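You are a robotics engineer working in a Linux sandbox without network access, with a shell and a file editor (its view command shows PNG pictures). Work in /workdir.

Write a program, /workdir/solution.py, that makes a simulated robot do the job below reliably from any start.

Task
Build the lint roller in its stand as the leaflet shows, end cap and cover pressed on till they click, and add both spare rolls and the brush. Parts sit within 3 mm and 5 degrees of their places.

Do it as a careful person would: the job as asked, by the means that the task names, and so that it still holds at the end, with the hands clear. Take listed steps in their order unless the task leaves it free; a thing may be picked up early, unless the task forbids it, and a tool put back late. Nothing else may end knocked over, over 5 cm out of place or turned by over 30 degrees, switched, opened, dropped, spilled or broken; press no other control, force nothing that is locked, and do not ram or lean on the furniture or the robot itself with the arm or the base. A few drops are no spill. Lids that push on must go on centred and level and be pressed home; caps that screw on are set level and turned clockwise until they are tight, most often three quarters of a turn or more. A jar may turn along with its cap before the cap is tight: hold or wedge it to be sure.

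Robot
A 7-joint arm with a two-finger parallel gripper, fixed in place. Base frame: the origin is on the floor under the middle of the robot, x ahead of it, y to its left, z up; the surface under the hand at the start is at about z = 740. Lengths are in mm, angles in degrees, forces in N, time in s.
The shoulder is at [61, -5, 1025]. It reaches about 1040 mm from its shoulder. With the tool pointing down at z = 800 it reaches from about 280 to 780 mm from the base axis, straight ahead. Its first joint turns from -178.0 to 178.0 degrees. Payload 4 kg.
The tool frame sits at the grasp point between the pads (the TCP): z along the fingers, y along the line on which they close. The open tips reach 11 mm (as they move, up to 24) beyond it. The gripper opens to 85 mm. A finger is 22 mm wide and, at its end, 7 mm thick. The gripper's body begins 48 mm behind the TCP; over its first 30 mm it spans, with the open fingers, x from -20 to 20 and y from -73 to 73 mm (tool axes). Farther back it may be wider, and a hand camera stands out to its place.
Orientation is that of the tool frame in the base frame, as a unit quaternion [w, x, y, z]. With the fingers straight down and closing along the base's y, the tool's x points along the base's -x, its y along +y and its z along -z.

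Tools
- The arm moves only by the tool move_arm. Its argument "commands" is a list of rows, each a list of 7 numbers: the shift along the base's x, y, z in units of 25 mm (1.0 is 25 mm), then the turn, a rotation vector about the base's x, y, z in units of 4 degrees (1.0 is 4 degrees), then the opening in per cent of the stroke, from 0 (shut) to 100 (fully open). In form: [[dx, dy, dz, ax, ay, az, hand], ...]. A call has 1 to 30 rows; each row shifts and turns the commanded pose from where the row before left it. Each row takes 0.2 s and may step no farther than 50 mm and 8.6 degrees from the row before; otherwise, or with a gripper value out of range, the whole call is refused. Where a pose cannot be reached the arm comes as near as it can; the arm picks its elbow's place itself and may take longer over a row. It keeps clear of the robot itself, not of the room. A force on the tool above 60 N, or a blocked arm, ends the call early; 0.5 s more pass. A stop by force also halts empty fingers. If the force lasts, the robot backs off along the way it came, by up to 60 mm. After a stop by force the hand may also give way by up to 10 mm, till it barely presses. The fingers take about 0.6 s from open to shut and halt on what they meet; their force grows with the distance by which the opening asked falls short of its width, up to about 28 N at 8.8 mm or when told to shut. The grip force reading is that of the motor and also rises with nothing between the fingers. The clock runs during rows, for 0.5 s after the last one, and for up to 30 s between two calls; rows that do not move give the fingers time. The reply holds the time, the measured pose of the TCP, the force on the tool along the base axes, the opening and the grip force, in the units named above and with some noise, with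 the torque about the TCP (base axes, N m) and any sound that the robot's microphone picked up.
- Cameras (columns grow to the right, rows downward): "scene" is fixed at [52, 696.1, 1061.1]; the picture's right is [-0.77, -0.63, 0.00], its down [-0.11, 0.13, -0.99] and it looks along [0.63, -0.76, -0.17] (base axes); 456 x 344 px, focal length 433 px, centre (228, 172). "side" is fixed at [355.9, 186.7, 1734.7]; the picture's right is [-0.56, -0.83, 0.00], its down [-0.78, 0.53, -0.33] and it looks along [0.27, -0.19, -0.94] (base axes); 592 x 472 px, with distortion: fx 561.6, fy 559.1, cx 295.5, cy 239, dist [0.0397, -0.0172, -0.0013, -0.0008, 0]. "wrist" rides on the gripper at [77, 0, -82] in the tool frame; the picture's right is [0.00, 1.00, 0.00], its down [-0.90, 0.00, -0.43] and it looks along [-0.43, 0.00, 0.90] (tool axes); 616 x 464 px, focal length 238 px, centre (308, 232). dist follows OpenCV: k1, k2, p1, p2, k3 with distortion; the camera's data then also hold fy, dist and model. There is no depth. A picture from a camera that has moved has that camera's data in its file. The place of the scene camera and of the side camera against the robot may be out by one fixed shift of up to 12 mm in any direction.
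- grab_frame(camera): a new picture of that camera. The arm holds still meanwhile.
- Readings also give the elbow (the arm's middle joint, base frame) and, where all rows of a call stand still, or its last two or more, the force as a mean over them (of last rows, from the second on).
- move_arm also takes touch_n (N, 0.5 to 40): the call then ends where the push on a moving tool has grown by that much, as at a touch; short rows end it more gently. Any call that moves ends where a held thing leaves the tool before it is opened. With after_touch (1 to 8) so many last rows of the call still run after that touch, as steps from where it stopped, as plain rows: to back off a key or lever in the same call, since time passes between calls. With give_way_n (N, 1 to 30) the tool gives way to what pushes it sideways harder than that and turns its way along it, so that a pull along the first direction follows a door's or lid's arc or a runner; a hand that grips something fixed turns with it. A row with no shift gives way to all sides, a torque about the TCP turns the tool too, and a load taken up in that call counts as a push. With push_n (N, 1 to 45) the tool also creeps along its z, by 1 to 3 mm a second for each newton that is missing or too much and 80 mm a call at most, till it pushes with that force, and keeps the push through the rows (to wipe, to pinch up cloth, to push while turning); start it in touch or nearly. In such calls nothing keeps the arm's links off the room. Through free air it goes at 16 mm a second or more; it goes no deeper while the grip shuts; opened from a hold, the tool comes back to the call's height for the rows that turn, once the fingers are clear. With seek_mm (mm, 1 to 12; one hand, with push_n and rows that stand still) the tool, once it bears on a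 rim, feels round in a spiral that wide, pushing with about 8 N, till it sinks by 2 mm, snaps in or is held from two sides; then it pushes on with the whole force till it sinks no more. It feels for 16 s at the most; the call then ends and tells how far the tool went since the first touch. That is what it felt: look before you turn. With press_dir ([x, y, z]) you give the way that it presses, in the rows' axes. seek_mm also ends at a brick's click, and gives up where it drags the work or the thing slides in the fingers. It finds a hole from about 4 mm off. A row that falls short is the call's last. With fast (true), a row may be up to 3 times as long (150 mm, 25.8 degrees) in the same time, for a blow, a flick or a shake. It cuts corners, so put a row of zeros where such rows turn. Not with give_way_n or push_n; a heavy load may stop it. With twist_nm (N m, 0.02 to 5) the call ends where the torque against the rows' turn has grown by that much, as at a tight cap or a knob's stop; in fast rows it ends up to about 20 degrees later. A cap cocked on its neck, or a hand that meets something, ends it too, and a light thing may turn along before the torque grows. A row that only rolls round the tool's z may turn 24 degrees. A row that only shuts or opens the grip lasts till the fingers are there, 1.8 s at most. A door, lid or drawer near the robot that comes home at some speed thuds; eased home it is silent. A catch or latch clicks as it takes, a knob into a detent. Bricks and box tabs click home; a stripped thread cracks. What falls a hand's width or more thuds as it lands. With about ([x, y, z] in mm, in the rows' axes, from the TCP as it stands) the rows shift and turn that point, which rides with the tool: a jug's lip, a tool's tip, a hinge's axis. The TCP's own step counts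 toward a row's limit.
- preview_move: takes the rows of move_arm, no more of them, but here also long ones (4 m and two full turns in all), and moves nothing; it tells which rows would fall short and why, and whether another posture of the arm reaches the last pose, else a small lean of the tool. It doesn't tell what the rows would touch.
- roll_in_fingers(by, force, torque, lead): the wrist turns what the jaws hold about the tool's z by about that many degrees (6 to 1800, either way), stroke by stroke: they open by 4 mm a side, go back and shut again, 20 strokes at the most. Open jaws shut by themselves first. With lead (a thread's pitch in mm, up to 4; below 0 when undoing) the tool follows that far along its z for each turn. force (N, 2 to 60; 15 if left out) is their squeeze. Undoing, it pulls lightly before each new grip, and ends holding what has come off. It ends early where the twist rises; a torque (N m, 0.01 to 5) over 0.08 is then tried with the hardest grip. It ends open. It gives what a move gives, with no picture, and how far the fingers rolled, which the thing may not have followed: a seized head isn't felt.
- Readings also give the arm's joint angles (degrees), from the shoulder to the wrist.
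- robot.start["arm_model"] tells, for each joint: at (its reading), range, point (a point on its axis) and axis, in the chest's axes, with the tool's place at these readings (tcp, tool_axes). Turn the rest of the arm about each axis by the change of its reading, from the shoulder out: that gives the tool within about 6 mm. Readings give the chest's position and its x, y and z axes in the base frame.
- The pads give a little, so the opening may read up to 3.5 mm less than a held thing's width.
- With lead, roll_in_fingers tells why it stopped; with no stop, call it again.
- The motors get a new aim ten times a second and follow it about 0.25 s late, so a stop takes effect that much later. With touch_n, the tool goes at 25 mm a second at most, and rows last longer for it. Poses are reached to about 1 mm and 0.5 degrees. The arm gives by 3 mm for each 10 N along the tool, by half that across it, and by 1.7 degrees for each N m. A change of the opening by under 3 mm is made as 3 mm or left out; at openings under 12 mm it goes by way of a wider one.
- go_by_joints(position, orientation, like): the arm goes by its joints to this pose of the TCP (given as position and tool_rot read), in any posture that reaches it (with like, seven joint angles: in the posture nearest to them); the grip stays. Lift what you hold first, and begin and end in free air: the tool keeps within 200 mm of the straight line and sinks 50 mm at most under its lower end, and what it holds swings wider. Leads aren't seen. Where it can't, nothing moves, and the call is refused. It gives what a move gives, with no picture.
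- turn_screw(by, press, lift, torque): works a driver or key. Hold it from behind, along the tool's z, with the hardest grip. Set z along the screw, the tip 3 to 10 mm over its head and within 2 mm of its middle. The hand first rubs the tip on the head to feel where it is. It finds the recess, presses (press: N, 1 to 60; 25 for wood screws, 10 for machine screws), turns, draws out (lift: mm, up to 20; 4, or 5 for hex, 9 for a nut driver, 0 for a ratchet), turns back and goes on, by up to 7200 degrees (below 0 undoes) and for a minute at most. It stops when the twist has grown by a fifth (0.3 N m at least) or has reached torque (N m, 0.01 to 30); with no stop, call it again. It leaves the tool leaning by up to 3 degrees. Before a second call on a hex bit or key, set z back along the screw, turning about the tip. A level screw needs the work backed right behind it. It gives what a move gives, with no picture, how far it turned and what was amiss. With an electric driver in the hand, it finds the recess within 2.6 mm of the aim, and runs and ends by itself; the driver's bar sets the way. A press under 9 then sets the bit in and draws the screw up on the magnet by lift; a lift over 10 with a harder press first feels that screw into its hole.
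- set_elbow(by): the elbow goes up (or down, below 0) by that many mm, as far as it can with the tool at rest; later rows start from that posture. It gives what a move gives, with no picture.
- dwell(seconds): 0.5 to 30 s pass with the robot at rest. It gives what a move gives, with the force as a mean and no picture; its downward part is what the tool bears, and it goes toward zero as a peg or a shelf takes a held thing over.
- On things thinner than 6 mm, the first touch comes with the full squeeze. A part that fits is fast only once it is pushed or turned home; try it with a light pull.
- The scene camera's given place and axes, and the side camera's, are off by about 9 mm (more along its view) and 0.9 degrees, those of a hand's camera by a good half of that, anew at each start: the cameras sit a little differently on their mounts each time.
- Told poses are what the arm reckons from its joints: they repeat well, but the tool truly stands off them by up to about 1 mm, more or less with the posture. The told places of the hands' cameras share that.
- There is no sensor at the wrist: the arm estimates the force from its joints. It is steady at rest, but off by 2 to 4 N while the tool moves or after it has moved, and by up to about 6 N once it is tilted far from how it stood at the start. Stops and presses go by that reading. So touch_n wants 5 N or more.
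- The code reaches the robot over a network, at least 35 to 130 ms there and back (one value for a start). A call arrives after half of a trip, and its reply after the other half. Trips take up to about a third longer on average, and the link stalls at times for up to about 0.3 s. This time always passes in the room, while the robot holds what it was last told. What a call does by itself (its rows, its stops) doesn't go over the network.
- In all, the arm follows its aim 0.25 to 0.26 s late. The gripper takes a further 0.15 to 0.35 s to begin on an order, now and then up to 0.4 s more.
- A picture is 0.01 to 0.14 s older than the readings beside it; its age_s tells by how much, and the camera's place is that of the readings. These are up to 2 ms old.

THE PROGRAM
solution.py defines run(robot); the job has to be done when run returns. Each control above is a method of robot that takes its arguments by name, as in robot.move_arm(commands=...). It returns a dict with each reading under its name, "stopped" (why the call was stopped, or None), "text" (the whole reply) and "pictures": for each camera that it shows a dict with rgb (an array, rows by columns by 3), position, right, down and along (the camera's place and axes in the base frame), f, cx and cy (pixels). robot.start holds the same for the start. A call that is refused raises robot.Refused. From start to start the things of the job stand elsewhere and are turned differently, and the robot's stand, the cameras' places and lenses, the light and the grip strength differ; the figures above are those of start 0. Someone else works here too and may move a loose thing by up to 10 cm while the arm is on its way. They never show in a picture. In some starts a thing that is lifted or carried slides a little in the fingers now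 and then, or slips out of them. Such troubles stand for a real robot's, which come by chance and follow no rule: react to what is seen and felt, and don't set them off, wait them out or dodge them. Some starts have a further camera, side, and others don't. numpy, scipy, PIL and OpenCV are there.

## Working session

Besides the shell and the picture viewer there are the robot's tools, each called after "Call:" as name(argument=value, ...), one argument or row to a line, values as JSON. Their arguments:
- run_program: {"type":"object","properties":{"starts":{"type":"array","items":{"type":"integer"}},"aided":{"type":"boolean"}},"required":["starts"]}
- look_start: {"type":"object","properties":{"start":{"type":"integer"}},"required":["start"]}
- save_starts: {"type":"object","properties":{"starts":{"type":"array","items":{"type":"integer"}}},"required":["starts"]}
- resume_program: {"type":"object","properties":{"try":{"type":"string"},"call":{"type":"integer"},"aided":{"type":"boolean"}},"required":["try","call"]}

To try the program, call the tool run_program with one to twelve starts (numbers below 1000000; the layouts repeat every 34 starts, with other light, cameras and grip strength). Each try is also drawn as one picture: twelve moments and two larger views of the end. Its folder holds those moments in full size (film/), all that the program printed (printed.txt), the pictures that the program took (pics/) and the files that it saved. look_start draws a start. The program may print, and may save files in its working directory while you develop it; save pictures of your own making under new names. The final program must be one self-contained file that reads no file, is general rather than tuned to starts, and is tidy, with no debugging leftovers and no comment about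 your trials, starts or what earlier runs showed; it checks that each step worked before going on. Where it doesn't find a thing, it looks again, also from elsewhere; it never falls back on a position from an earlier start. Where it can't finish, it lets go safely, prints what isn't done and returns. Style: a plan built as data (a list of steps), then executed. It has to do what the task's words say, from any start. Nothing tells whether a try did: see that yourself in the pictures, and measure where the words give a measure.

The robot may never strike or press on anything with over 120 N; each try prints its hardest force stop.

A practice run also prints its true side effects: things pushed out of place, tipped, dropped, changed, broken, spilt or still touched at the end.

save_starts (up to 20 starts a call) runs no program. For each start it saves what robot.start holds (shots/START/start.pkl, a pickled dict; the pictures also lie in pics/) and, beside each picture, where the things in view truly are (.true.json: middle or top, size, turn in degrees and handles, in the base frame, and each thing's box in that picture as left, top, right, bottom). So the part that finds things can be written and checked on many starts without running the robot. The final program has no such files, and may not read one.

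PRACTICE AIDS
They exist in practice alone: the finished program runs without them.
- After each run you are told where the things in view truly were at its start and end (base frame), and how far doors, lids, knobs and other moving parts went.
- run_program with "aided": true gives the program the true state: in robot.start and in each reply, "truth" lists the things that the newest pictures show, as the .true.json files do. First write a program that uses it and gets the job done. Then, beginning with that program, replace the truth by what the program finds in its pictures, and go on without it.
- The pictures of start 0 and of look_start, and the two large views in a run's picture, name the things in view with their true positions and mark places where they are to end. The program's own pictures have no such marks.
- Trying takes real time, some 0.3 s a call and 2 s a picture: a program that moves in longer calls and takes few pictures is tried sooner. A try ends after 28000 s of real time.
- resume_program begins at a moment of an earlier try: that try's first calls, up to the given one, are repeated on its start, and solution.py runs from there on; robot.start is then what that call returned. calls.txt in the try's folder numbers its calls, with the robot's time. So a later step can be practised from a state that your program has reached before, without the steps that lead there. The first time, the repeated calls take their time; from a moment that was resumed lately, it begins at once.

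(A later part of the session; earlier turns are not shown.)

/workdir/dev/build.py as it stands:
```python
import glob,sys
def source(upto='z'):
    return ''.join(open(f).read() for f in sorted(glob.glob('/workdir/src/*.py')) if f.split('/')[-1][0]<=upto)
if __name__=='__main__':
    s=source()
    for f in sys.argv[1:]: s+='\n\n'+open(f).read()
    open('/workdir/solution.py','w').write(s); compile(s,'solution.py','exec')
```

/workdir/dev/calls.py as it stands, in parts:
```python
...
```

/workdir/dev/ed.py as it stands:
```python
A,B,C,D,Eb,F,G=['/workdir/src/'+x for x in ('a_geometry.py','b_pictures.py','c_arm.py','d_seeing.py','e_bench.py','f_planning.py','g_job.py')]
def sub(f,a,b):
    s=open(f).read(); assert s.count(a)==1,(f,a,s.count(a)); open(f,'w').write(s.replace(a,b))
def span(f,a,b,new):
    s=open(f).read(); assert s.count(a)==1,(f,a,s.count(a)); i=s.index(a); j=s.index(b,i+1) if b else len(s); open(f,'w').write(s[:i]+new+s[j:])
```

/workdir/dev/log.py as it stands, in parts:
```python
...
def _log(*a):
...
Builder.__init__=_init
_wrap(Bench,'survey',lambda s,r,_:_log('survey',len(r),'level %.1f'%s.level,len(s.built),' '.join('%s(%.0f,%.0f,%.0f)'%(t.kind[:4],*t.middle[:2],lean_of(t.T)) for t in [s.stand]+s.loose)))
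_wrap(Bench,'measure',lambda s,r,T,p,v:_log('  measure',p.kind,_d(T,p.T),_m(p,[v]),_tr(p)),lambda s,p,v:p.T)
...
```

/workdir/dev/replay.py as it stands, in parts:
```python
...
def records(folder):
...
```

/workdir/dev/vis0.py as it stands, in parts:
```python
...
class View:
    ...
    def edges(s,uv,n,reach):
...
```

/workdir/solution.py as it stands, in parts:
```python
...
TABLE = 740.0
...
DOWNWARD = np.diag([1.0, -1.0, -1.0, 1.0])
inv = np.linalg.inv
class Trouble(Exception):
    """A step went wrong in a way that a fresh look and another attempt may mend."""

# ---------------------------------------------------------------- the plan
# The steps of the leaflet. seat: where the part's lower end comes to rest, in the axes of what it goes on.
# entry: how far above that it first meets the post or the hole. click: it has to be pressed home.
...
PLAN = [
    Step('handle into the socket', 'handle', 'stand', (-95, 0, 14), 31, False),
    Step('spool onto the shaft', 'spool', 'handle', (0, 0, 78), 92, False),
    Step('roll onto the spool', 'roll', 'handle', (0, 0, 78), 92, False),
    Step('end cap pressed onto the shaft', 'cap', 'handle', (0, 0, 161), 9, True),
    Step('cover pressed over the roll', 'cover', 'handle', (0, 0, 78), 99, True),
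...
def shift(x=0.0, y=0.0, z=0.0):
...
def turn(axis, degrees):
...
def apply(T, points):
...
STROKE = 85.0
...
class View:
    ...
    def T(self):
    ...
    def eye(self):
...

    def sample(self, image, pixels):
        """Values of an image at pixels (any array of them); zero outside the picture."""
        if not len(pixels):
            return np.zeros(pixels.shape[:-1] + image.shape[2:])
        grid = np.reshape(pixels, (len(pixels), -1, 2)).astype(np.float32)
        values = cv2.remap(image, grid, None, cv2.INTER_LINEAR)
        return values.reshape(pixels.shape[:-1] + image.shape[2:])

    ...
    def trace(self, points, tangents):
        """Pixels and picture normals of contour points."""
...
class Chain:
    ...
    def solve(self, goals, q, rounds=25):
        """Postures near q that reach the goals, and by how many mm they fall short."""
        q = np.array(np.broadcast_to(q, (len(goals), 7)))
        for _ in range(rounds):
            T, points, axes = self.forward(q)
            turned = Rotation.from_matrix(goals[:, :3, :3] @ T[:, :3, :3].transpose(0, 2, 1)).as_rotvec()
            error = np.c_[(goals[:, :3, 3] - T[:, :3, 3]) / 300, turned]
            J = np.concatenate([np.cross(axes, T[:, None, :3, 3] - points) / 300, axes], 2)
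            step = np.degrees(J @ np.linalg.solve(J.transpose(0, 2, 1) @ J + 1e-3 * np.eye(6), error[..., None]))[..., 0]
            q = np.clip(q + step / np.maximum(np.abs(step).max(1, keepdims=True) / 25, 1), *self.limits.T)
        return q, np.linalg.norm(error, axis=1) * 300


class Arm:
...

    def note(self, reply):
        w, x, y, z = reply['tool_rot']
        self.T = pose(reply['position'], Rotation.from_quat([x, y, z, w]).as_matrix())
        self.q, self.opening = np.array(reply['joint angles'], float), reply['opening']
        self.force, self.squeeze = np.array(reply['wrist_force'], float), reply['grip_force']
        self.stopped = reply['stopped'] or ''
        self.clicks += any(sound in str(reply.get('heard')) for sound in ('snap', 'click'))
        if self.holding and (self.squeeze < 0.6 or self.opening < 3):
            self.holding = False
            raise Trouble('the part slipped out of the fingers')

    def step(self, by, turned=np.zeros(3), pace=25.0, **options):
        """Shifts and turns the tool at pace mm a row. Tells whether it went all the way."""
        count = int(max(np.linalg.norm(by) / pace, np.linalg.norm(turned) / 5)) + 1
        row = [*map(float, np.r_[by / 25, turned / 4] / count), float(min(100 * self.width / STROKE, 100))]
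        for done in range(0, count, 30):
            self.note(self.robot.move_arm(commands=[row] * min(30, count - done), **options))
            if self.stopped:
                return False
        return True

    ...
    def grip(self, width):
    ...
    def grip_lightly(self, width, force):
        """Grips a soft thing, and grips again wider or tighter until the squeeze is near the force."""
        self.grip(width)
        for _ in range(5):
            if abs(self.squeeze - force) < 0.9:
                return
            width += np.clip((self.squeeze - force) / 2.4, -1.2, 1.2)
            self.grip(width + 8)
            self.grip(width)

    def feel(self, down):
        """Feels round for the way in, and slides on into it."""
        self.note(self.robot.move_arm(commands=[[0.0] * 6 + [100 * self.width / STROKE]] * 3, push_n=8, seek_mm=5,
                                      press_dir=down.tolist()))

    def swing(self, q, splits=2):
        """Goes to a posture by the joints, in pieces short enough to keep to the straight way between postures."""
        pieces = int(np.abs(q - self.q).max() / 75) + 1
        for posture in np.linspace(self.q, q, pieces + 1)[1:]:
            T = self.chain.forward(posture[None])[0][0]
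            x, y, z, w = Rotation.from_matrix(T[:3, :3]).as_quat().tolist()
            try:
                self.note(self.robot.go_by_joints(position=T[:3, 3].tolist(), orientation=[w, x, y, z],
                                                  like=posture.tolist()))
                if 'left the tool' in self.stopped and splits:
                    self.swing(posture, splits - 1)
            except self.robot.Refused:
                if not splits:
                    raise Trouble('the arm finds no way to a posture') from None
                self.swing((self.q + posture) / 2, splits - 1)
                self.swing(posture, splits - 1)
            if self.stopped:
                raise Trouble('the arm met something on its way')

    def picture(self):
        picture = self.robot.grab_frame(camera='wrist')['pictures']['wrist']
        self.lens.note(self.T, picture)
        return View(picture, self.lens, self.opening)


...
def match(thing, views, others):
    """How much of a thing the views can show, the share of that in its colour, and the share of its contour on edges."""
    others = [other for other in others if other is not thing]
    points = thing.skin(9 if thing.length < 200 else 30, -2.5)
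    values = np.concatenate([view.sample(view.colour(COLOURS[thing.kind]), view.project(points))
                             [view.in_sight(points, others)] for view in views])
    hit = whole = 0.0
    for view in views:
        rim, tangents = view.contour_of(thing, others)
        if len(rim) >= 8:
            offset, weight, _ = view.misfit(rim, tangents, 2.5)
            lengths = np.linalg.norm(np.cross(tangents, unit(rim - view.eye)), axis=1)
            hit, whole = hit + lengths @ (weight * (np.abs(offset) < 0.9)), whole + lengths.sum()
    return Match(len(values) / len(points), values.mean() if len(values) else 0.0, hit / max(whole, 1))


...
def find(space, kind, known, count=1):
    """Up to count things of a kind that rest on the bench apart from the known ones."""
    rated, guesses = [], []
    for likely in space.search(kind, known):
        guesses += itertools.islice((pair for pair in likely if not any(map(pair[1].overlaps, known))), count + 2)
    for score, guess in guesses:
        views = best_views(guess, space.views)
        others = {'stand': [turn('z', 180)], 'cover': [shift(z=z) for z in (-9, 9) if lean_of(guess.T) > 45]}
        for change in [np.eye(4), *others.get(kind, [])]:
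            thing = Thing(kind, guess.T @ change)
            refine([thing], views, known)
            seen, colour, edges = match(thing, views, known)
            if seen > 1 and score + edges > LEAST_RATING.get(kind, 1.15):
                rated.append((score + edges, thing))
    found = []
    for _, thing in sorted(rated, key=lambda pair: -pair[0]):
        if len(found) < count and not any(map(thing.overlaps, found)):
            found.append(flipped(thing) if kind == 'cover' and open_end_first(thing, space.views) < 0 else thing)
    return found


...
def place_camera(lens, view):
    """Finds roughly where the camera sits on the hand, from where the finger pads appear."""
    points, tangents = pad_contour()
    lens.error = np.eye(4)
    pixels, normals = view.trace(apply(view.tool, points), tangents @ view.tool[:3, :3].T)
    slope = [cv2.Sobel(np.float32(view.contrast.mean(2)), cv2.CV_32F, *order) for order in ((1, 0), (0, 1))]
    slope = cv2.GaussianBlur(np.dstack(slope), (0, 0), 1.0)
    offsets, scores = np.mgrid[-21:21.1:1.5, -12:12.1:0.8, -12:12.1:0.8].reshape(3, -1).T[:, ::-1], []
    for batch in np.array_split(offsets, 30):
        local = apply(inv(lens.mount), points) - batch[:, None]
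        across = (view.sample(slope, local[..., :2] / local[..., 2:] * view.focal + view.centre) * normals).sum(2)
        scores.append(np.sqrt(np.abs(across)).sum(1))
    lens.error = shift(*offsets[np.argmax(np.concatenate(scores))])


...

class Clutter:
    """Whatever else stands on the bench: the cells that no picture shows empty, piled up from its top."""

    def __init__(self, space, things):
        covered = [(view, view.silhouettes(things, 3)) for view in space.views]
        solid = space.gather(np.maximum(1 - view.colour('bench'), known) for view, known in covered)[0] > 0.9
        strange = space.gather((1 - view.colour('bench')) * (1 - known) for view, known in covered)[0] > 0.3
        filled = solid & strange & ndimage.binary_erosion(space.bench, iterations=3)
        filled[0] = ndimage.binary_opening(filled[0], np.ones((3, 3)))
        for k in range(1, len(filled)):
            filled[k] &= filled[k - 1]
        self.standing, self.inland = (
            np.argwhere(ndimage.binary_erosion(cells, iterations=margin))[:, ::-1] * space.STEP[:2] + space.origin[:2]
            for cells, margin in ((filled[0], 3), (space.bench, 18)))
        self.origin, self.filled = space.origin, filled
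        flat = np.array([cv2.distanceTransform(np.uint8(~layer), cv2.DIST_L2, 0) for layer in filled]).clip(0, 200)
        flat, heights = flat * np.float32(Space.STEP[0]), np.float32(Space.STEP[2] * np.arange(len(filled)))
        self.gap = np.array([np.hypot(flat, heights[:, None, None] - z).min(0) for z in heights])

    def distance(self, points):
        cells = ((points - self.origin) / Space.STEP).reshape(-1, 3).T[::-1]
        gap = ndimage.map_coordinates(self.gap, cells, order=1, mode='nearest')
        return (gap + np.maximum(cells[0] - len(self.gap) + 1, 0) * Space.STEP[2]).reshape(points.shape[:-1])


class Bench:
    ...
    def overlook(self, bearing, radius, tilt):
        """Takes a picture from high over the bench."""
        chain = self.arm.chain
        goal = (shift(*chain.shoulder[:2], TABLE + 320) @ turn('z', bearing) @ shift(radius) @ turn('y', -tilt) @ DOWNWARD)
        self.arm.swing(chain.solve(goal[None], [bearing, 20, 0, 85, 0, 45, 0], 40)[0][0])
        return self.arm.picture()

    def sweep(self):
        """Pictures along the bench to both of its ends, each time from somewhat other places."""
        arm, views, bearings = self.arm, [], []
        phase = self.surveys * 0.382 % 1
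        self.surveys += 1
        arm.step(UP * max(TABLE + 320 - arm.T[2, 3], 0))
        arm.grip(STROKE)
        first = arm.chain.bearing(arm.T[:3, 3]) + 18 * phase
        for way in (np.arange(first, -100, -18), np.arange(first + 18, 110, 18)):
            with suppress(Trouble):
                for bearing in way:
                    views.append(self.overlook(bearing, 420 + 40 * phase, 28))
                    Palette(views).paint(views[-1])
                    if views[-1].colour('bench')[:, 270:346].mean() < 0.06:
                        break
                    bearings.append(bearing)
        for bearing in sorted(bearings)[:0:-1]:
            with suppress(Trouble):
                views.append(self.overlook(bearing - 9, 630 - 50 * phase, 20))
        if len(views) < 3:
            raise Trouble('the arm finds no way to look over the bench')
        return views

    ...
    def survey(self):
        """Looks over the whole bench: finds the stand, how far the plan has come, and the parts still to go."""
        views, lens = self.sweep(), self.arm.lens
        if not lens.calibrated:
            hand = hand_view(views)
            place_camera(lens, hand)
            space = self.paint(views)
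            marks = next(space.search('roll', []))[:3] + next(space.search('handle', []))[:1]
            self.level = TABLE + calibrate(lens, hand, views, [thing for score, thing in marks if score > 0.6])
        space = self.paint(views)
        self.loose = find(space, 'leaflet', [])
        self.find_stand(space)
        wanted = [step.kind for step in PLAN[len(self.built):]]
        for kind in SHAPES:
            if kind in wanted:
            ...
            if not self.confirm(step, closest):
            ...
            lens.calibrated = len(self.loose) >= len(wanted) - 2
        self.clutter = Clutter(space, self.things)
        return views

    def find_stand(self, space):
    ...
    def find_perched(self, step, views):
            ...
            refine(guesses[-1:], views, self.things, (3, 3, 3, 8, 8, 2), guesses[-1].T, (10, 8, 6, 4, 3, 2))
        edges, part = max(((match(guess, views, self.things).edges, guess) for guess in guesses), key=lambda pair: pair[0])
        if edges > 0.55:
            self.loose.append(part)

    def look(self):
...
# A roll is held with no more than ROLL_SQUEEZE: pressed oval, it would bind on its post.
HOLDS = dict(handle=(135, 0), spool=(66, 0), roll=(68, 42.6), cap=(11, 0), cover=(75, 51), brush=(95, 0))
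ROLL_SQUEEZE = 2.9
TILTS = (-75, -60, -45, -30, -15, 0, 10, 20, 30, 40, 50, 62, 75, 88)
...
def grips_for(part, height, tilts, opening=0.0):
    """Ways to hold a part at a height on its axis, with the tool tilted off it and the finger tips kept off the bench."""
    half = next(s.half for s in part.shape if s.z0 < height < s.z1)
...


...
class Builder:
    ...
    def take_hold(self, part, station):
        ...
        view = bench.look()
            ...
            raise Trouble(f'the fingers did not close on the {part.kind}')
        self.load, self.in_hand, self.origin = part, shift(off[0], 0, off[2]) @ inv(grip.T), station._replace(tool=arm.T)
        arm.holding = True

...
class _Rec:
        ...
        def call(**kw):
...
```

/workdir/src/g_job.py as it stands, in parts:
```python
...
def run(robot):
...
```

Call:
run_program(
  starts=[68,73,79,80,81,82,83,84],
  aided=true,
)

```text
start 68: the program ran to its end; ended at 417 s after 336 calls; force stops 0; side effects: none; picture: runs/027_start68/film.png
truly, at the start (base frame, mm): roller stand middle [687.0, -50.0, 767.0], turned -80.0 degrees; roller handle middle [661.0, 377.0, 825.0], turned -159.0 degrees; spool middle [567.0, 105.0, 781.0], turned 145.0 degrees; sticky roll middle [571.0, -231.0, 780.0], turned -100.0 degrees; sticky roll middle [591.0, -309.0, 780.0], turned 3.0 degrees; sticky roll middle [576.0, 14.0, 780.0], turned -81.0 degrees; clothes brush middle [566.0, -166.0, 795.0], turned 100.0 degrees; end cap middle [794.0, 70.0, 748.0], turned -30.0 degrees; roller cover middle [642.0, 215.0, 767.0], turned 102.0 degrees
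truly, at the end (base frame, mm): roller stand middle [687.0, -50.0, 767.0], turned -80.0 degrees; roller handle middle [671.0, 43.0, 839.0], turned -180.0 degrees; spool middle [671.0, 43.0, 873.0], turned 113.0 degrees; sticky roll middle [683.0, -29.0, 794.0], turned -126.0 degrees; sticky roll middle [672.0, 43.0, 872.0], turned 55.0 degrees; sticky roll middle [694.0, -92.0, 794.0], turned -131.0 degrees; clothes brush middle [705.0, -153.0, 809.0], turned 98.0 degrees; end cap middle [671.0, 43.0, 923.0], turned -6.0 degrees; roller cover middle [671.0, 43.0, 885.0], turned -99.0 degrees; leaflet middle [937.0, -24.0, 873.0], turned -91.0 degrees; handle block middle [740.0, 200.0, 755.0], turned -90.0 degrees
spare roll onto the first peg: the part slipped out of the fingers
The lint roller is built.

start 73: the program ran to its end; ended at 359 s after 271 calls; force stops 0; side effects: none; picture: runs/027_start73/film.png
truly, at the start (base frame, mm): roller stand middle [758.0, -36.0, 767.0], turned -91.0 degrees; roller handle middle [856.0, 306.0, 825.0], turned 102.0 degrees; spool middle [667.0, 348.0, 781.0], turned -180.0 degrees; sticky roll middle [848.0, -48.0, 780.0], turned 8.0 degrees; sticky roll middle [632.0, -125.0, 780.0], turned -74.0 degrees; sticky roll middle [813.0, -254.0, 780.0], turned 52.0 degrees; clothes brush middle [585.0, -38.0, 795.0], turned -57.0 degrees; end cap middle [704.0, 212.0, 748.0], turned -2.0 degrees; roller cover middle [626.0, 129.0, 767.0], turned 158.0 degrees; sock peg middle [627.0, 453.0, 779.0], turned -90.0 degrees; sock peg middle [683.0, 453.0, 779.0], turned -90.0 degrees; sock peg middle [627.0, 505.0, 779.0], turned -90.0 degrees; sock peg middle [683.0, 505.0, 779.0], turned -90.0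 degrees; peg block middle [655.0, 505.0, 758.0], turned -90.0 degrees; handle block middle [790.0, 200.0, 755.0], turned -90.0 degrees; sock peg middle [627.0, 557.0, 779.0], turned -90.0 degrees
truly, at the end (base frame, mm): roller stand middle [758.0, -36.0, 767.0], turned -91.0 degrees; roller handle middle [760.0, 58.0, 839.0], turned 53.0 degrees; spool middle [760.0, 59.0, 873.0], turned 157.0 degrees; sticky roll middle [759.0, -15.0, 794.0], turned 53.0 degrees; sticky roll middle [760.0, 58.0, 872.0], turned -61.0 degrees; sticky roll middle [757.0, -79.0, 794.0], turned 127.0 degrees; clothes brush middle [756.0, -141.0, 809.0], turned -91.0 degrees; end cap middle [760.0, 58.0, 923.0], turned -19.0 degrees; roller cover middle [760.0, 58.0, 885.0], turned 178.0 degrees; leaflet middle [992.0, -113.0, 873.0], turned -91.0 degrees; handle block middle [790.0, 200.0, 755.0], turned -90.0 degrees
The lint roller is built.

start 79: the program ran to its end; ended at 485 s after 348 calls; force stops 0; side effects: none; picture: runs/027_start79/film.png
truly, at the start (base frame, mm): roller stand middle [663.0, 8.0, 767.0], turned -98.0 degrees; roller handle middle [533.0, -107.0, 825.0], turned 38.0 degrees; spool middle [519.0, -19.0, 781.0], turned -148.0 degrees; sticky roll middle [541.0, -250.0, 780.0], turned 98.0 degrees; sticky roll middle [829.0, -288.0, 780.0], turned 130.0 degrees; sticky roll middle [679.0, -283.0, 780.0], turned -6.0 degrees; clothes brush middle [710.0, -199.0, 795.0], turned -118.0 degrees; end cap middle [536.0, 201.0, 748.0], turned 55.0 degrees; roller cover middle [632.0, 315.0, 767.0], turned -27.0 degrees
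truly, at the end (base frame, mm): roller stand middle [663.0, 8.0, 767.0], turned -98.0 degrees; roller handle middle [676.0, 102.0, 839.0], turned 60.0 degrees; spool middle [676.0, 102.0, 873.0], turned -139.0 degrees; sticky roll middle [676.0, 102.0, 872.0], turned 130.0 degrees; sticky roll middle [657.0, -35.0, 794.0], turned -162.0 degrees; sticky roll middle [666.0, 30.0, 794.0], turned 46.0 degrees; clothes brush middle [649.0, -95.0, 809.0], turned -98.0 degrees; end cap middle [676.0, 102.0, 923.0], turned 48.0 degrees; roller cover middle [676.0, 102.0, 885.0], turned -110.0 degrees; leaflet middle [861.0, -9.0, 873.0], turned -89.0 degrees; handle block middle [678.0, 187.0, 755.0], turned -91.0 degrees
cover pressed over the roll: the cover is not where it was
The lint roller is built.

start 80: the program ran to its end; ended at 442 s after 334 calls; force stops 0; side effects: none; picture: runs/027_start80/film.png
truly, at the start (base frame, mm): roller stand middle [630.0, -157.0, 767.0], turned -88.0 degrees; roller handle middle [746.0, 135.0, 825.0], turned 62.0 degrees; spool middle [739.0, -165.0, 781.0], turned 178.0 degrees; sticky roll middle [518.0, -318.0, 780.0], turned 122.0 degrees; sticky roll middle [561.0, -426.0, 780.0], turned -54.0 degrees; sticky roll middle [675.0, -356.0, 780.0], turned -160.0 degrees; clothes brush middle [538.0, -48.0, 795.0], turned 75.0 degrees; end cap middle [481.0, 89.0, 748.0], turned 1.0 degrees; roller cover middle [586.0, 164.0, 767.0], turned 72.0 degrees; handle block middle [690.0, 50.0, 755.0], turned -90.0 degrees; sock peg middle [527.0, 303.0, 779.0], turned -90.0 degrees; sock peg middle [583.0, 303.0, 779.0], turned -90.0 degrees; airer post middle [700.0, 295.0, 847.0], turned -90.0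 degrees; sock peg middle [527.0, 355.0, 779.0], turned -90.0 degrees
truly, at the end (base frame, mm): roller stand middle [630.0, -157.0, 767.0], turned -88.0 degrees; roller handle middle [626.0, -62.0, 839.0], turned 34.0 degrees; spool middle [626.0, -62.0, 873.0], turned -175.0 degrees; sticky roll middle [627.0, -62.0, 872.0], turned 155.0 degrees; sticky roll middle [629.0, -135.0, 794.0], turned 25.0 degrees; sticky roll middle [632.0, -200.0, 794.0], turned 127.0 degrees; clothes brush middle [634.0, -261.0, 809.0], turned 93.0 degrees; end cap middle [626.0, -62.0, 923.0], turned -27.0 degrees; roller cover middle [626.0, -62.0, 885.0], turned -104.0 degrees; leaflet middle [885.0, -166.0, 873.0], turned -90.0 degrees; handle block middle [690.0, 50.0, 755.0], turned -90.0 degrees
roll onto the spool: the roll is not where it was
The lint roller is built.

start 81: the program ran to its end; ended at 478 s after 351 calls; force stops 0; side effects: none; picture: runs/027_start81/film.png
truly, at the start (base frame, mm): roller stand middle [765.0, -127.0, 767.0], turned -85.0 degrees; roller handle middle [722.0, 85.0, 825.0], turned 38.0 degrees; spool middle [640.0, 140.0, 781.0], turned 40.0 degrees; sticky roll middle [639.0, -231.0, 780.0], turned 98.0 degrees; sticky roll middle [616.0, -106.0, 780.0], turned 174.0 degrees; sticky roll middle [694.0, -324.0, 780.0], turned 98.0 degrees; clothes brush middle [602.0, 74.0, 795.0], turned -86.0 degrees; end cap middle [644.0, -8.0, 748.0], turned 73.0 degrees; roller cover middle [781.0, 212.0, 767.0], turned 140.0 degrees; handle block middle [790.0, 100.0, 755.0], turned -90.0 degrees
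truly, at the end (base frame, mm): roller stand middle [765.0, -127.0, 767.0], turned -85.0 degrees; roller handle middle [757.0, -33.0, 839.0], turned 37.0 degrees; spool middle [757.0, -32.0, 873.0], turned 15.0 degrees; sticky roll middle [763.0, -105.0, 794.0], turned 87.0 degrees; sticky roll middle [770.0, -171.0, 794.0], turned 76.0 degrees; sticky roll middle [756.0, -32.0, 872.0], turned 133.0 degrees; clothes brush middle [775.0, -231.0, 809.0], turned -84.0 degrees; end cap middle [757.0, -33.0, 923.0], turned 33.0 degrees; roller cover middle [757.0, -33.0, 885.0], turned -113.0 degrees; leaflet middle [966.0, -157.0, 873.0], turned -90.0 degrees; handle block middle [790.0, 100.0, 755.0], turned -90.0 degrees
spare roll onto the second peg: the part slipped out of the fingers
spare roll onto the second peg: the roll is not where it was
The lint roller is built.

start 82: the program ran to its end; ended at 364 s after 274 calls; force stops 0; side effects: none; picture: runs/027_start82/film.png
truly, at the start (base frame, mm): roller stand middle [678.0, 253.0, 767.0], turned -113.0 degrees; roller handle middle [606.0, 609.0, 825.0], turned 31.0 degrees; spool middle [504.0, 442.0, 781.0], turned -107.0 degrees; sticky roll middle [514.0, 172.0, 780.0], turned -131.0 degrees; sticky roll middle [622.0, 9.0, 780.0], turned 61.0 degrees; sticky roll middle [529.0, 67.0, 780.0], turned -148.0 degrees; clothes brush middle [745.0, 55.0, 795.0], turned -99.0 degrees; end cap middle [464.0, 288.0, 748.0], turned 31.0 degrees; roller cover middle [534.0, 297.0, 767.0], turned 95.0 degrees
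truly, at the end (base frame, mm): roller stand middle [678.0, 253.0, 767.0], turned -113.0 degrees; roller handle middle [714.0, 340.0, 839.0], turned 9.0 degrees; spool middle [714.0, 341.0, 873.0], turned -129.0 degrees; sticky roll middle [661.0, 213.0, 794.0], turned -67.0 degrees; sticky roll middle [714.0, 342.0, 872.0], turned 112.0 degrees; sticky roll middle [686.0, 274.0, 794.0], turned 131.0 degrees; clothes brush middle [637.0, 157.0, 809.0], turned -113.0 degrees; end cap middle [714.0, 340.0, 923.0], turned 69.0 degrees; roller cover middle [714.0, 340.0, 885.0], turned -97.0 degrees; leaflet middle [885.0, 294.0, 873.0], turned -91.0 degrees; handle block middle [690.0, 500.0, 755.0], turned -90.0 degrees
The lint roller is built.

start 83: the program ran to its end; ended at 387 s after 294 calls; force stops 0; side effects: none; picture: runs/027_start83/film.png
truly, at the start (base frame, mm): roller stand middle [639.0, 6.0, 767.0], turned 89.0 degrees; roller handle middle [525.0, 292.0, 825.0], turned 69.0 degrees; spool middle [622.0, 198.0, 781.0], turned 170.0 degrees; sticky roll middle [533.0, -54.0, 780.0], turned 0.0 degrees; sticky roll middle [501.0, -186.0, 780.0], turned 131.0 degrees; sticky roll middle [735.0, -236.0, 780.0], turned 175.0 degrees; clothes brush middle [718.0, -31.0, 795.0], turned 11.0 degrees; end cap middle [532.0, 20.0, 748.0], turned -49.0 degrees; roller cover middle [737.0, 119.0, 767.0], turned 61.0 degrees; handle block middle [690.0, 200.0, 755.0], turned -90.0 degrees
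truly, at the end (base frame, mm): roller stand middle [639.0, 6.0, 767.0], turned 89.0 degrees; roller handle middle [638.0, -89.0, 839.0], turned 28.0 degrees; spool middle [637.0, -89.0, 873.0], turned 155.0 degrees; sticky roll middle [638.0, -15.0, 794.0], turned 15.0 degrees; sticky roll middle [638.0, -89.0, 872.0], turned 152.0 degrees; sticky roll middle [640.0, 50.0, 794.0], turned -77.0 degrees; clothes brush middle [641.0, 111.0, 809.0], turned 89.0 degrees; end cap middle [638.0, -89.0, 923.0], turned -122.0 degrees; roller cover middle [638.0, -89.0, 885.0], turned 128.0 degrees; handle block middle [690.0, 200.0, 755.0], turned -90.0 degrees; leaflet middle [888.0, -10.0, 873.0], turned -90.0 degrees; airer post middle [700.0, 445.0, 847.0], turned -90.0 degrees; sock peg middle [583.0, 453.0, 779.0], turned -90.0 degrees; post block middle [700.0, 445.0, 760.0], turned -90.0 degrees; sock peg middle [527.0, 453.0, 779.0], turned -90.0 degrees; sock peg middle [583.0, 505.0, 779.0], turned -90.0 degrees
The lint roller is built.

start 84: the program ran to its end; ended at 349 s after 263 calls; force stops 0; side effects: none; picture: runs/027_start84/film.png
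truly, at the start (base frame, mm): roller stand middle [600.0, 140.0, 767.0], turned -90.0 degrees; roller handle middle [592.0, 510.0, 825.0], turned -90.0 degrees; spool middle [513.0, 297.0, 781.0], turned 58.0 degrees; sticky roll middle [513.0, -125.0, 780.0], turned 135.0 degrees; sticky roll middle [800.0, -142.0, 780.0], turned -19.0 degrees; sticky roll middle [687.0, 9.0, 780.0], turned -67.0 degrees; clothes brush middle [429.0, 172.0, 795.0], turned -122.0 degrees; end cap middle [494.0, 417.0, 748.0], turned 162.0 degrees; roller cover middle [510.0, 87.0, 767.0], turned -103.0 degrees; sock peg middle [477.0, 603.0, 779.0], turned -90.0 degrees
truly, at the end (base frame, mm): roller stand middle [600.0, 140.0, 767.0], turned -90.0 degrees; roller handle middle [600.0, 235.0, 839.0], turned -106.0 degrees; spool middle [600.0, 235.0, 873.0], turned 54.0 degrees; sticky roll middle [600.0, 162.0, 794.0], turned 60.0 degrees; sticky roll middle [600.0, 97.0, 794.0], turned 42.0 degrees; sticky roll middle [600.0, 236.0, 872.0], turned -41.0 degrees; clothes brush middle [601.0, 36.0, 809.0], turned -90.0 degrees; end cap middle [600.0, 235.0, 923.0], turned 144.0 degrees; roller cover middle [600.0, 235.0, 885.0], turned -135.0 degrees; leaflet middle [841.0, 134.0, 873.0], turned -89.0 degrees; handle block middle [640.0, 350.0, 755.0], turned -90.0 degrees
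The lint roller is built.
```

```bash
cd /workdir/dev; for s in 68 73 79 80 81 82 83 84; do echo "== $s"; grep -h "SABOTAGE\|RECENTRE\|pressed cover\|TROUBLE" ../runs/027_start$s/log.txt | awk '!s[$1]++' | head -12 | cut -c1-110; done; grep -h -B4 "measure TROUBLE" ../runs/027_start{79,80,81}/log.txt ../runs/026_start70/log.txt | cut -c1-150
```

```text
== 68
163 SABOTAGE [3.46 0.53 0.  ]
195 pressed cover clicks 1 est-true [-2.35  0.22 -1.22] tilt 0/0.8
214 RECENTRE cover clicks 2 est-true [ 0.21  0.36 -1.2 ] tilt 0/0.4
226 pick TROUBLE the part slipped out of the fingers
== 73
172 SABOTAGE [1.38 3.22 0.  ]
195 pressed cover clicks 2 est-true [-0.29  0.12 -1.08] tilt 0/0.2
== 79
151 measure TROUBLE the cover is not where it was
236 SABOTAGE [-3.34 -1.05  0.  ]
258 pressed cover clicks 2 est-true [ 0.62  0.07 -0.68] tilt 0/0.3
== 80
 84 measure TROUBLE the roll is not where it was
207 SABOTAGE [ 3.47 -0.47  0.  ]
237 pressed cover clicks 1 est-true [-1.5   0.58  0.55] tilt 0/0.5
256 RECENTRE cover clicks 2 est-true [1.06 0.76 0.55] tilt 0/0.1
== 81
168 SABOTAGE [-3.08  1.66  0.  ]
189 pressed cover clicks 2 est-true [-0.27  0.68 -0.48] tilt 0/0.1
231 pick TROUBLE the part slipped out of the fingers
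266 measure TROUBLE the roll is not where it was
== 82
168 SABOTAGE [-2.57  2.38  0.  ]
189 pressed cover clicks 2 est-true [0.43 1.03 0.04] tilt 0/0.1
== 83
189 SABOTAGE [-3.19  1.45  0.  ]
210 pressed cover clicks 2 est-true [ 0.79 -0.03 -0.02] tilt 0/0.4
== 84
166 SABOTAGE [-0.6  -3.45  0.  ]
187 pressed cover clicks 2 est-true [ 0.48  0.74 -0.42] tilt 0/0.4
145   build [ 0.18  0.42 -0.  ] [ 0.   -0.    0.03] m 0.79 1.00 0.90 tip [ 0.62  0.35 -0.01] off [ 0.    0.56 -0.31] m 0.08 0.01 1.00
145 pressed cap clicks 1 est-true [ 0.51  0.01 -0.8 ] tilt 0/0.4
145 == step 3 True 49s
149   measure cover [ 0.27 -0.68  0.  ] [0.   0.   0.16] m 1.00 0.99 0.83 est-true [ 0.31 -0.75 -0.08] tilt 90/90.0
151 measure TROUBLE the cover is not where it was
--
 79   confirm spool True m 0.81 0.99 0.87 est-true [ 0.68 -0.59  0.39] tilt 0/0.0
 79   build [-0.   -0.01 -0.01] [ 0.  0. -0.] m 0.78 0.98 0.91 tip [-0.03  0.14 -0.01] off [-0.18  0.03 -0.06] m 0.31 0.77 0.95
 79 == step 1 True 32s
 82   measure roll [ 0.16  0.23 -0.  ] [ 0. -0.  0.] m 1.00 1.00 0.99 est-true [ 0.82 -0.    0.42] tilt 0/0.0
 84 measure TROUBLE the roll is not where it was
--
231 build_in TROUBLE the part slipped out of the fingers
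261   build [0.04 0.02 0.03] [-0.   -0.    0.12] m 4.33 0.96 0.82 tip [ 0.13 -0.66  0.03] off [-0.2   0.23 -0.33] m 1.47 0.56 0.71
261 survey 13 level 740.0 6 stan(766,-127,0) leaf(945,-157,29) roll(616,-106,0) brus(603,75,0)
264   measure roll [-0.17 -0.33 -0.  ] [-0. -0.  0.] m 1.00 0.75 0.94 est-true [-0.2   0.49 -0.38] tilt 0/0.0
266 measure TROUBLE the roll is not where it was
--
189   build [0.4  0.34 0.  ] [-0.    0.    0.21] m 0.79 0.98 0.86 tip [0.12 0.36 0.  ] off [-0.19  0.4  -0.41] m 0.09 0.00 0.92
189 pressed cover clicks 2 est-true [ 0.01 -0.22 -1.16] tilt 0/0.2
189 == step 4 True 56s
192   measure roll [-0.75  0.04 -0.  ] [ 0. -0.  0.] m 1.00 0.98 0.91 est-true [-0.49 -0.27 -1.08] tilt 0/0.0
194 measure TROUBLE the roll is not where it was
```

```bash
cd /workdir/dev; python3 - <<'E'
from replay import *
for f in ('027_start68','027_start81'):
    recs=[r for r in records('/workdir/runs/'+f) if 'refused' not in r[2]]
    n=[int(l.split()[0]) for l in open('/workdir/runs/'+f+'/log.txt') if 'slipped' in l][0]
    import subprocess; print(subprocess.run(['python3','calls.py',f,str(n-7),str(n+1),'sticky'],capture_output=True,text=True).stdout)
    print(subprocess.run(['python3','tl.py',f,'sticky',str(n-8),str(n+40)],capture_output=True,text=True).stdout)
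E
```

```text
219 pic None ([687.0, -50.0, 767.0], -80.0)
220 move 11 [ -2.5   4.  -40.4] {'touch_n': 8} [571.3, -231.2, 808.1] F [-1.1, -0.1, 3.7] op 64.4 0.0  
221 move 1 [-0.6  0.1  1. ]  [570.5, -229.9, 809.0] F [-0.6, -0.2, 1.2] op 64.4 0.0  
222 move 1 [ 0.2 -1.2  0.1]  [570.5, -232.0, 809.6] F [-1.3, 0.3, 1.5] op 64.4 0.1  
223 move 1 [ 0.2  0.9 -0.5]  [571.4, -230.9, 808.5] F [-0.7, -0.9, 0.5] op 64.4 0.0  
224 pic ([571.0, -231.0, 780.0], 0) ([687.0, -50.0, 767.0], -80.0)
225 move 1 [0. 0. 0.]  [571.0, -230.6, 809.4] F [-0.1, -0.6, 1.5] op 43.5 2.8  
226 move 3 [ 0.  0. 70.]  [570.8, -231.0, 879.2] F [-0.2, -0.4, 1.1] op 42.3 0.1  stopped in row 3: the held thing left the tool; the commande
227 move 1 [0. 0. 0.]  [570.8, -231.0, 879.0] F [-0.2, -0.3, 1.3] op 60.3 0.0  

218 move [573.2, -235.1, 849.5] [-0.3, -1.1, 1.6] 64.4   ([571.0, -231.0, 780.0], 0) ([672.0, 43.0, 872.0], 0) ([576.0, 14.0, 780.0], 0)
226 move [570.8, -231.0, 879.2] [-0.2, -0.4, 1.1] 42.3  stopped in row 3: the held thing left the tool; th ([568.0, -233.0, 780.0], 0)

224 move 1 [-0.5  0.4  0.5]  [615.8, -104.8, 810.3] F [-0.1, -0.9, -0.9] op 65.2 0.0  
225 pic ([616.0, -106.0, 780.0], 0) ([765.0, -127.0, 767.0], -85.0)
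226 move 1 [0. 0. 0.]  [615.8, -104.7, 810.5] F [-0.8, -1.3, -0.7] op 42.5 10.2  
227 move 1 [0. 0. 0.]  [615.4, -104.6, 809.4] F [-0.6, -0.1, -0.7] op 52.4 0.1  
228 move 1 [0. 0. 0.]  [615.4, -104.6, 809.6] F [-0.7, -0.1, -0.5] op 43.9 1.6  
229 move 1 [0. 0. 0.]  [615.5, -104.6, 809.6] F [-0.6, 0.1, -0.5] op 51.1 0.1  
230 move 1 [0. 0. 0.]  [615.5, -104.6, 809.7] F [-0.7, -0.1, -0.3] op 43.9 2.4  
231 move 3 [ 0.  0. 70.]  [615.0, -104.7, 880.2] F [0.8, -0.2, -2.4] op 43.2 0.1  stopped in row 3: the held thing left the tool; the commande
232 move 1 [0. 0. 0.]  [614.9, -104.8, 880.0] F [0.4, -0.9, -2.1] op 61.2 0.1  

223 move [616.2, -105.7, 809.2] [0.5, -0.1, -0.5] 65.2   ([763.0, -105.0, 794.0], 0) ([616.0, -106.0, 780.0], 0) ([756.0, -32.0, 872.0], 0)
226 move [615.8, -104.7, 810.5] [-0.8, -1.3, -0.7] 42.5   ([617.0, -105.0, 780.0], 0)
231 move [615.0, -104.7, 880.2] [0.8, -0.2, -2.4] 43.2  stopped in row 3: the held thing left the tool; th ([616.0, -107.0, 780.0], 0)
265 move [612.5, -104.8, 849.5] [-0.5, -1.2, 0.2] 64.1   ([644.0, -35.0, 780.0], 0)
266 grab      ([652.0, -15.0, 780.0], 0)
```

```bash
cd /workdir/dev; python3 - <<'E'
from ed import *
sub(C,"abs(self.squeeze - force) < 0.9","abs(self.squeeze - force) < 0.8")
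sub(F,"ROLL_SQUEEZE = 2.9","ROLL_SQUEEZE = 3.3")
sub(F,"roll=(68, 42.6)","roll=(68, 42.5)")
E
cd ..; python3 dev/build.py; python3 - <<'E'
import ast,collections,re
s=open('/workdir/solution.py').read(); t=ast.parse(s)
words=collections.Counter(re.findall(r'[A-Za-z_]\w*',s))
print('once:',[n for n in {x.name for x in ast.walk(t) if isinstance(x,(ast.FunctionDef,ast.ClassDef))}|{x.id for x in ast.walk(t) if isinstance(x,ast.Name) and isinstance(x.ctx,ast.Store)}|{x.attr for x in ast.walk(t) if isinstance(x,ast.Attribute) and isinstance(x.ctx,ast.Store)}|{a.asname or a.name for x in ast.walk(t) if isinstance(x,(ast.Import,ast.ImportFrom)) for a in x.names} if words[n]==1])
for f in ast.walk(t):
    if isinstance(f,ast.FunctionDef):
        st={x.id for x in ast.walk(f) if isinstance(x,ast.Name) and isinstance(x.ctx,ast.Store)}|{a.arg for a in f.args.args}
        ld={x.id for x in ast.walk(f) if isinstance(x,ast.Name) and isinstance(x.ctx,ast.Load)}
        if st-ld-{'_'}: print('unused in',f.name,st-ld-{'_'})
for i,l in enumerate(s.split('\n'),1):
    if len(l)>120: print(i,len(l),l.strip()[:70])
print(len(s.split('\n')))
E
```

```text
once: []
unused in find {'colour'}
unused in place_camera {'pixels'}
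unused in sample {'self'}
549 121 step = np.degrees(J @ np.linalg.solve(J.transpose(0, 2, 1) @ J + 1e-3 
775 121 """How much of a thing the views can show, the share of that in its co
947 123 goal = (shift(*chain.shoulder[:2], TABLE + 320) @ turn('z', bearing) @
1054 123 edges, part = max(((match(guess, views, self.things).edges, guess) for
1101 122 """Ways to hold a part at a height on its axis, with the tool tilted o
1379 121 self.load, self.in_hand, self.origin = part, shift(off[0], 0, off[2]) 
1540
```

```bash
cd /workdir/dev; python3 - <<'E'
from ed import *
s=open(A).read()
open(A,'w').write('''"""Builds the lint roller in its stand and adds the spare rolls and the brush.

PLAN lists the steps of the leaflet. The hand camera looks over the bench, and the shapes of the kit are fitted to
its pictures. Each part is then taken, measured in the fingers, slid into its seat by touch and checked there; cap and
cover are pressed until they are heard to click. When a check fails, the robot looks again and starts the step over.

Lengths are in mm, angles in degrees and forces in N. Poses are 4 x 4 matrices, in the base frame unless noted.
"""
'''+s)
sub(A,'''# ---------------------------------------------------------------- the plan
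''','''class Refusal(Trouble):
    """The robot would not carry out a call."""


# ---------------------------------------------------------------- the plan
''')
sub(C,"""            step = np.degrees(J @ np.linalg.solve(J.transpose(0, 2, 1) @ J + 1e-3 * np.eye(6), error[..., None]))[..., 0]
""","""            damped = J.transpose(0, 2, 1) @ J + 1e-3 * np.eye(6)
            step = np.degrees(J @ np.linalg.solve(damped, error[..., None]))[..., 0]
""")
sub(C,"""    def note(self, reply):
        w, x""","""    def call(self, control, **arguments):
        try:
            return control(**arguments)
        except self.robot.Refused as reason:
            raise Refusal(f'a call was refused ({reason})') from None

    def note(self, reply):
        \"\"\"Takes in the readings of a reply, and notices when the fingers have lost what they held.\"\"\"
        w, x""")
sub(C,"self.note(self.robot.move_arm(commands=[row] * min(30, count - done), **options))","self.note(self.call(self.robot.move_arm, commands=[row] * min(30, count - done), **options))")
sub(C,"""        self.note(self.robot.move_arm(commands=[[0.0] * 6 + [100 * self.width / STROKE]] * 3, push_n=8, seek_mm=5,
                                      press_dir=down.tolist()))
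""","""        still = [0.0] * 6 + [float(100 * self.width / STROKE)]
        self.note(self.call(self.robot.move_arm, commands=[still] * 3, push_n=8, seek_mm=5, press_dir=down.tolist()))
""")
span(C,"            try:\n                self.note(self.robot.go_by_joints","            if self.stopped:\n                raise Trouble('the arm met","""            try:
                self.note(self.call(self.robot.go_by_joints, position=T[:3, 3].tolist(), orientation=[w, x, y, z],
                                    like=posture.tolist()))
            except Refusal:
                if not splits:
                    raise
                self.swing((self.q + posture) / 2, splits - 1)
                self.swing(posture, splits - 1)
            if 'left the tool' in self.stopped and splits:
                self.swing(posture, splits - 1)
""")
sub(C,"picture = self.robot.grab_frame(camera='wrist')['pictures']['wrist']","picture = self.call(self.robot.grab_frame, camera='wrist')['pictures']['wrist']")
sub(D,'"""How much of a thing the views can show, the share of that in its colour, and the share of its contour on edges."""','"""How much of a thing the views can show, the share of that in its colour, and of its contour on edges."""')
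sub(D,"""            seen, colour, edges = match(thing, views, known)""","""            seen, _, edges = match(thing, views, known)""")
sub(D,"    pixels, normals = view.trace(apply(view.tool, points)","    _, normals = view.trace(apply(view.tool, points)")
sub(Eb,"""        goal = (shift(*chain.shoulder[:2], TABLE + 320) @ turn('z', bearing) @ shift(radius) @ turn('y', -tilt) @ DOWNWARD)
""","""        goal = shift(*chain.shoulder[:2], OVERLOOK) @ turn('z', bearing) @ shift(radius) @ turn('y', -tilt) @ DOWNWARD
""")
sub(Eb,"max(TABLE + 320 - arm.T[2, 3], 0)","max(OVERLOOK - arm.T[2, 3], 0)")
sub(Eb,"class Clutter:","OVERLOOK = TABLE + 320\n\n\nclass Clutter:")
sub(Eb,"""        edges, part = max(((match(guess, views, self.things).edges, guess) for guess in guesses), key=lambda pair: pair[0])
        if edges > 0.55:
            self.loose.append(part)
""","""        edges = [match(guess, views, self.things).edges for guess in guesses]
        if max(edges) > 0.55:
            self.loose.append(guesses[np.argmax(edges)])
""")
sub(F,'"""Ways to hold a part at a height on its axis, with the tool tilted off it and the finger tips kept off the bench."""','"""Ways to hold a part at a height on its axis, with the tool tilted off it and the finger tips off the bench."""')
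sub(G,"""        self.load, self.in_hand, self.origin = part, shift(off[0], 0, off[2]) @ inv(grip.T), station._replace(tool=arm.T)
""","""        self.load, self.origin = part, station._replace(tool=arm.T)
        self.in_hand = shift(off[0], 0, off[2]) @ inv(grip.T)
""")
sub(Eb,"""        self.clutter = Clutter(space, self.things)
        return views
""","""        self.clutter = Clutter(space, self.things)
""")
sub('/workdir/dev/log.py',"_log('survey',len(r),","_log('survey',")
sub(B,"""    def sample(self, image, pixels):""","""    @staticmethod
    def sample(image, pixels):""")
E
cd ..; python3 dev/build.py; awk 'length>120' solution.py; grep -n "survey()" dev/*.py | head; sed -n '/^# ---.* the job/,$p' solution.py
```

```text
dev/mem.py:12:t=time.time(); B.bench.survey(); print(time.time()-t, time.process_time())
dev/t.py:4:    R=Replay(f); arm=Arm(R); b=Bench(arm); t0=time.time(); V=b.survey(); th=true_things(R.seen.values())
# ---------------------------------------------------------------- the job

class Builder:
    """Carries out the steps of the plan, and checks each of them."""

    ATTEMPTS = 7

    def __init__(self, robot):
        self.arm = Arm(robot)
        self.bench = Bench(self.arm)
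        self.planner = Planner(self.arm, self.bench)
        self.load = self.in_hand = self.origin = None
        self.informed, self.wary = False, True

    def achieve(self, number, step):
        """Does one step, looking again and starting over where it goes wrong. Tells whether it is done."""
        clicks = self.arm.clicks
        for attempt in range(self.ATTEMPTS):
            self.wary = attempt < 2
            try:
                if not self.informed:
                    self.bench.survey()
                    self.informed = True
                if len(self.bench.built) == number:
                    self.build_in(step)
                if step.click:
                    self.click_home(number, clicks)
                return True
            except Trouble as trouble:
                print(f'{step.text}: {trouble}')
                self.informed = False
                self.let_go()
        return False

    def build_in(self, step):
        """Takes the step's part to its seat, by way of a free spot if it cannot be gripped well where it is.

        A cap or cover that does not go on is tried the other way round.
        """
        for _ in range(6):
            parts = self.bench.next_for(step)
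            if not parts:
                raise Trouble(f'no {step.kind} is to be seen')
            plans = [(*self.planner.build_in(part, step), part) for part in parts]
            _, pick, place, part = min(plans, key=lambda plan: plan[0])
            if not pick:
                _, pick, place = self.planner.park(part)
                if not pick:
                    raise Trouble(f'the {step.kind} cannot be taken where it is')
                self.pick(part, pick)
                self.set_down(place)
                continue
            self.pick(part, pick)
            if self.insert(step, place):
                return
            if part.kind not in ('cap', 'cover'):
                break
            self.set_down(self.origin)
            part.T = flipped(part).T
        raise Trouble(f'the {step.kind} does not go in')

    # ------------------------------------------------------------ taking and leaving

    def pick(self, part, station):
        self.take_hold(part, station)
        self.arm.step(LIFT * UP)

    def take_hold(self, part, station):
        """Closes in on a part, measuring it on the way, and grips it."""
        arm, bench, grip = self.arm, self.bench, station.grip
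        on_part = inv(part.T) @ station.tool
        self.planner.travel(station.clear)
        arm.grip(grip.opening)
        view = bench.look()
        bench.measure(part, view)
        if self.wary:
            bench.check(view)
        tool = part.T @ on_part
        arm.move(moved(tool, NEAR * way_out(tool)))
        bench.measure(part, bench.look())
        tool = part.T @ on_part
        if not arm.move(tool, pace=4, touch_n=8) and arm.miss(tool) > 4:
            raise Trouble('the hand met something on its way')
        arm.settle(tool)
        bench.measure(part, bench.look())
        off = (inv(arm.T) @ part.T @ on_part)[:3, 3]
        if np.linalg.norm(off) > 6:
            raise Trouble(f'the {part.kind} has shifted')
        if part.kind == 'roll':
            arm.grip_lightly(HOLDS['roll'][1], ROLL_SQUEEZE)
        else:
            arm.grip(HOLDS[part.kind][1])
        if not -7 < arm.opening - grip.width < 3:
            raise Trouble(f'the fingers did not close on the {part.kind}')
        self.load, self.origin = part, station._replace(tool=arm.T)
        self.in_hand = shift(off[0], 0, off[2]) @ inv(grip.T)
        arm.holding = True

    def carry(self, posture):
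        self.load.T = self.arm.T @ self.in_hand
        self.planner.travel(posture, self.load)

    def measure_load(self, view):
        """Measures how the part sits in the fingers. Tells how far it has slid up between the pads."""
        part = self.load
        others = [thing for thing in self.bench.things if thing is not part]
        jaws = view.tool @ np.diag([1, (view.opening + 0.5) / ROLL_WIDTH if part.kind == 'roll' else 1, 1, 1])

        def rate(T):
            return match(Thing(part.kind, jaws @ T), [view], others)

        def fit(across, along, pivot):
            guess = Thing(part.kind, jaws @ turn('y', pivot) @ shift(across) @ self.in_hand @ shift(z=along))
            refine([guess], [view], others, (0.5, 0.05, 0.5, 0.01, 1, 0.01), view.tool, (8, 5, 3, 2))
            T = inv(jaws) @ guess.T
            return rate(T).edges - 0.003 * np.linalg.norm([across, along, pivot]), T

        before = self.in_hand
        fits = [(rate(before).edges + 0.08, before), fit(0, 0, 0)]
        if max(edges for edges, _ in fits) < 0.65:
            far = itertools.starmap(fit, itertools.product((-4, 0, 4), (-10, -5, 0, 5, 10), (-16, -8, 0, 8, 16)))
            fits += [(edges - 0.15, T) for edges, T in far]
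        self.in_hand = max(fits, key=lambda pair: pair[0])[1]
        part.T = view.tool @ self.in_hand
        _, colour, edges = rate(self.in_hand)
        if edges < 0.25 or (colour < 0.2 and part.kind != 'cover'):
            raise Trouble(f'the {part.kind} is not in the fingers as it was taken')
        return (inv(before) @ self.in_hand)[2, 3]

    def release(self):
        arm, self.load = self.arm, None
        arm.holding = False
        arm.grip(min(arm.opening + PLAY, STROKE))
        arm.step(STAND_OFF * way_out(arm.T))

    def set_down(self, station):
        part = self.load
        self.carry(station.raised)
        with suppress(Trouble):
            self.measure_load(self.bench.look())
        tool = station.tool @ inv(station.grip.T) @ inv(self.in_hand)
        self.arm.move(moved(tool, 25 * UP))
        self.arm.move(moved(tool, -1 * UP), pace=3, touch_n=6)
        part.T = station.tool @ inv(station.grip.T)
        self.release()

    def let_go(self):
        """Puts back what the hand holds, and draws it away from everything."""
        arm = self.arm
        with suppress(Trouble):
            if self.load and arm.holding:
                arm.step(20 * UP)
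                self.set_down(self.origin)
                return
        with suppress(Trouble):
            if self.load and arm.holding:
                arm.step((self.bench.level - arm.T[2, 3]) * UP, pace=5, touch_n=6)
        self.release()

    # ------------------------------------------------------------ building in

    def insert(self, step, station):
        """Puts the held part in its seat and checks it there. Gives False, still holding it, if it does not go in."""
        arm, bench, part = self.arm, self.bench, self.load
        taken = self.in_hand
        self.carry(station.raised)
        for attempt in range(3):
            view = bench.look()
            self.measure_load(view)
            bench.measure_build([view])
            if self.wary:
                bench.check(view, part)
            seat = bench.seat(step)
            tool, axis = seat @ turn('z', station.spin) @ inv(self.in_hand), seat[:3, 2]
            if self.slide_in(step, tool, axis):
                break
            arm.move(moved(tool, (step.entry + HOVER) * axis), pace=10)
            if attempt == 2 or np.linalg.norm((self.in_hand - taken)[:3, 3]) > 10:
                return False
        self.release()
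        view, part.T = bench.look(), seat
        bench.measure_build([view])
        bench.loose.remove(part)
        if not bench.confirm(step, [view]):
            raise Trouble(f'the {part.kind} is not in its seat')
        bench.measure_build([view])
        return True

    def slide_in(self, step, tool, axis):
        """Lowers the part along the axis to where the tool pose seats it. Tells whether it got there."""
        arm = self.arm

        def lower(height, touch):
            arm.step((height - (arm.T - tool)[:3, 3] @ axis) * axis, pace=4, touch_n=touch)
            return (arm.T - tool)[:3, 3] @ axis

        arm.settle(moved(tool, (step.entry + 8) * axis))
        inside = max(step.entry - 16, 1)
        if lower(inside, 6) > inside + 4 and lower(inside, 8) > inside + 4:
            arm.feel(-axis)
        view = self.bench.look()
        tool = moved(tool, -self.measure_load(view) * axis)
        self.bench.measure_build([view])
        if (arm.T - tool)[:3, 3] @ axis > inside + 6:
            return False
        return any(lower(-2, touch) < min(step.entry - 4, 8) for touch in (8, 14, 14))

    def click_home(self, number, clicks):
        """Works on a step's part in its seat until a further click has been heard."""
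        for action in (self.press, self.recentre, self.press):
            if self.arm.clicks == clicks:
                action(number)
        if self.arm.clicks == clicks:
            raise Trouble(f'the {PLAN[number].kind} did not click')

    def recentre(self, number):
        """Takes hold of a part that may sit off the middle of its catch, eases it up and sets it back centred."""
        arm, part, seat = self.arm, self.bench.built[number], self.bench.seat(PLAN[number])
        station = self.planner.reach(part, grips_for(part, HOLDS[part.kind][0], TILTS))
        self.take_hold(part, station)
        arm.step(5 * UP, pace=1)
        arm.settle(moved(seat @ turn('z', station.spin) @ inv(self.in_hand), 5 * UP))
        arm.step(-7 * UP, pace=2, touch_n=6)
        part.T = seat
        self.release()
        self.bench.measure_build([self.bench.look()])

    def press(self, number):
        """Presses on the top of a part with the shut finger tips, ever harder until it clicks."""
        arm, part = self.arm, self.bench.built[number]
        station = self.planner.reach(part, presses_for(part))
        arm.grip(0)
        self.planner.travel(station.raised)
        arm.settle(station.tool)
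        clicks, rest = arm.clicks, arm.force
        arm.step(-20 * UP, pace=2, touch_n=6)
        if (station.tool - arm.T)[2, 3] > 14:
            del self.bench.built[number:]
            raise Trouble(f'the {part.kind} is not in its seat')
        pushed = np.zeros(3)
        while arm.clicks == clicks and (arm.force - rest)[2] < 50 and pushed[2] > -55 and 'blocked' not in arm.stopped:
            by = np.r_[(station.tool - arm.T)[:2, 3], -2.5]
            arm.step(by)
            pushed += by
        arm.step(-pushed, pace=5)
        arm.step(STAND_OFF * way_out(arm.T))
        self.bench.measure_build([self.bench.look()])


def run(robot):
    builder = Builder(robot)
    for number, step in enumerate(PLAN):
        if not builder.achieve(number, step):
            print('Not done:', '; '.join(step.text for step in PLAN[number:]))
            return
    print('The lint roller is built.')
```

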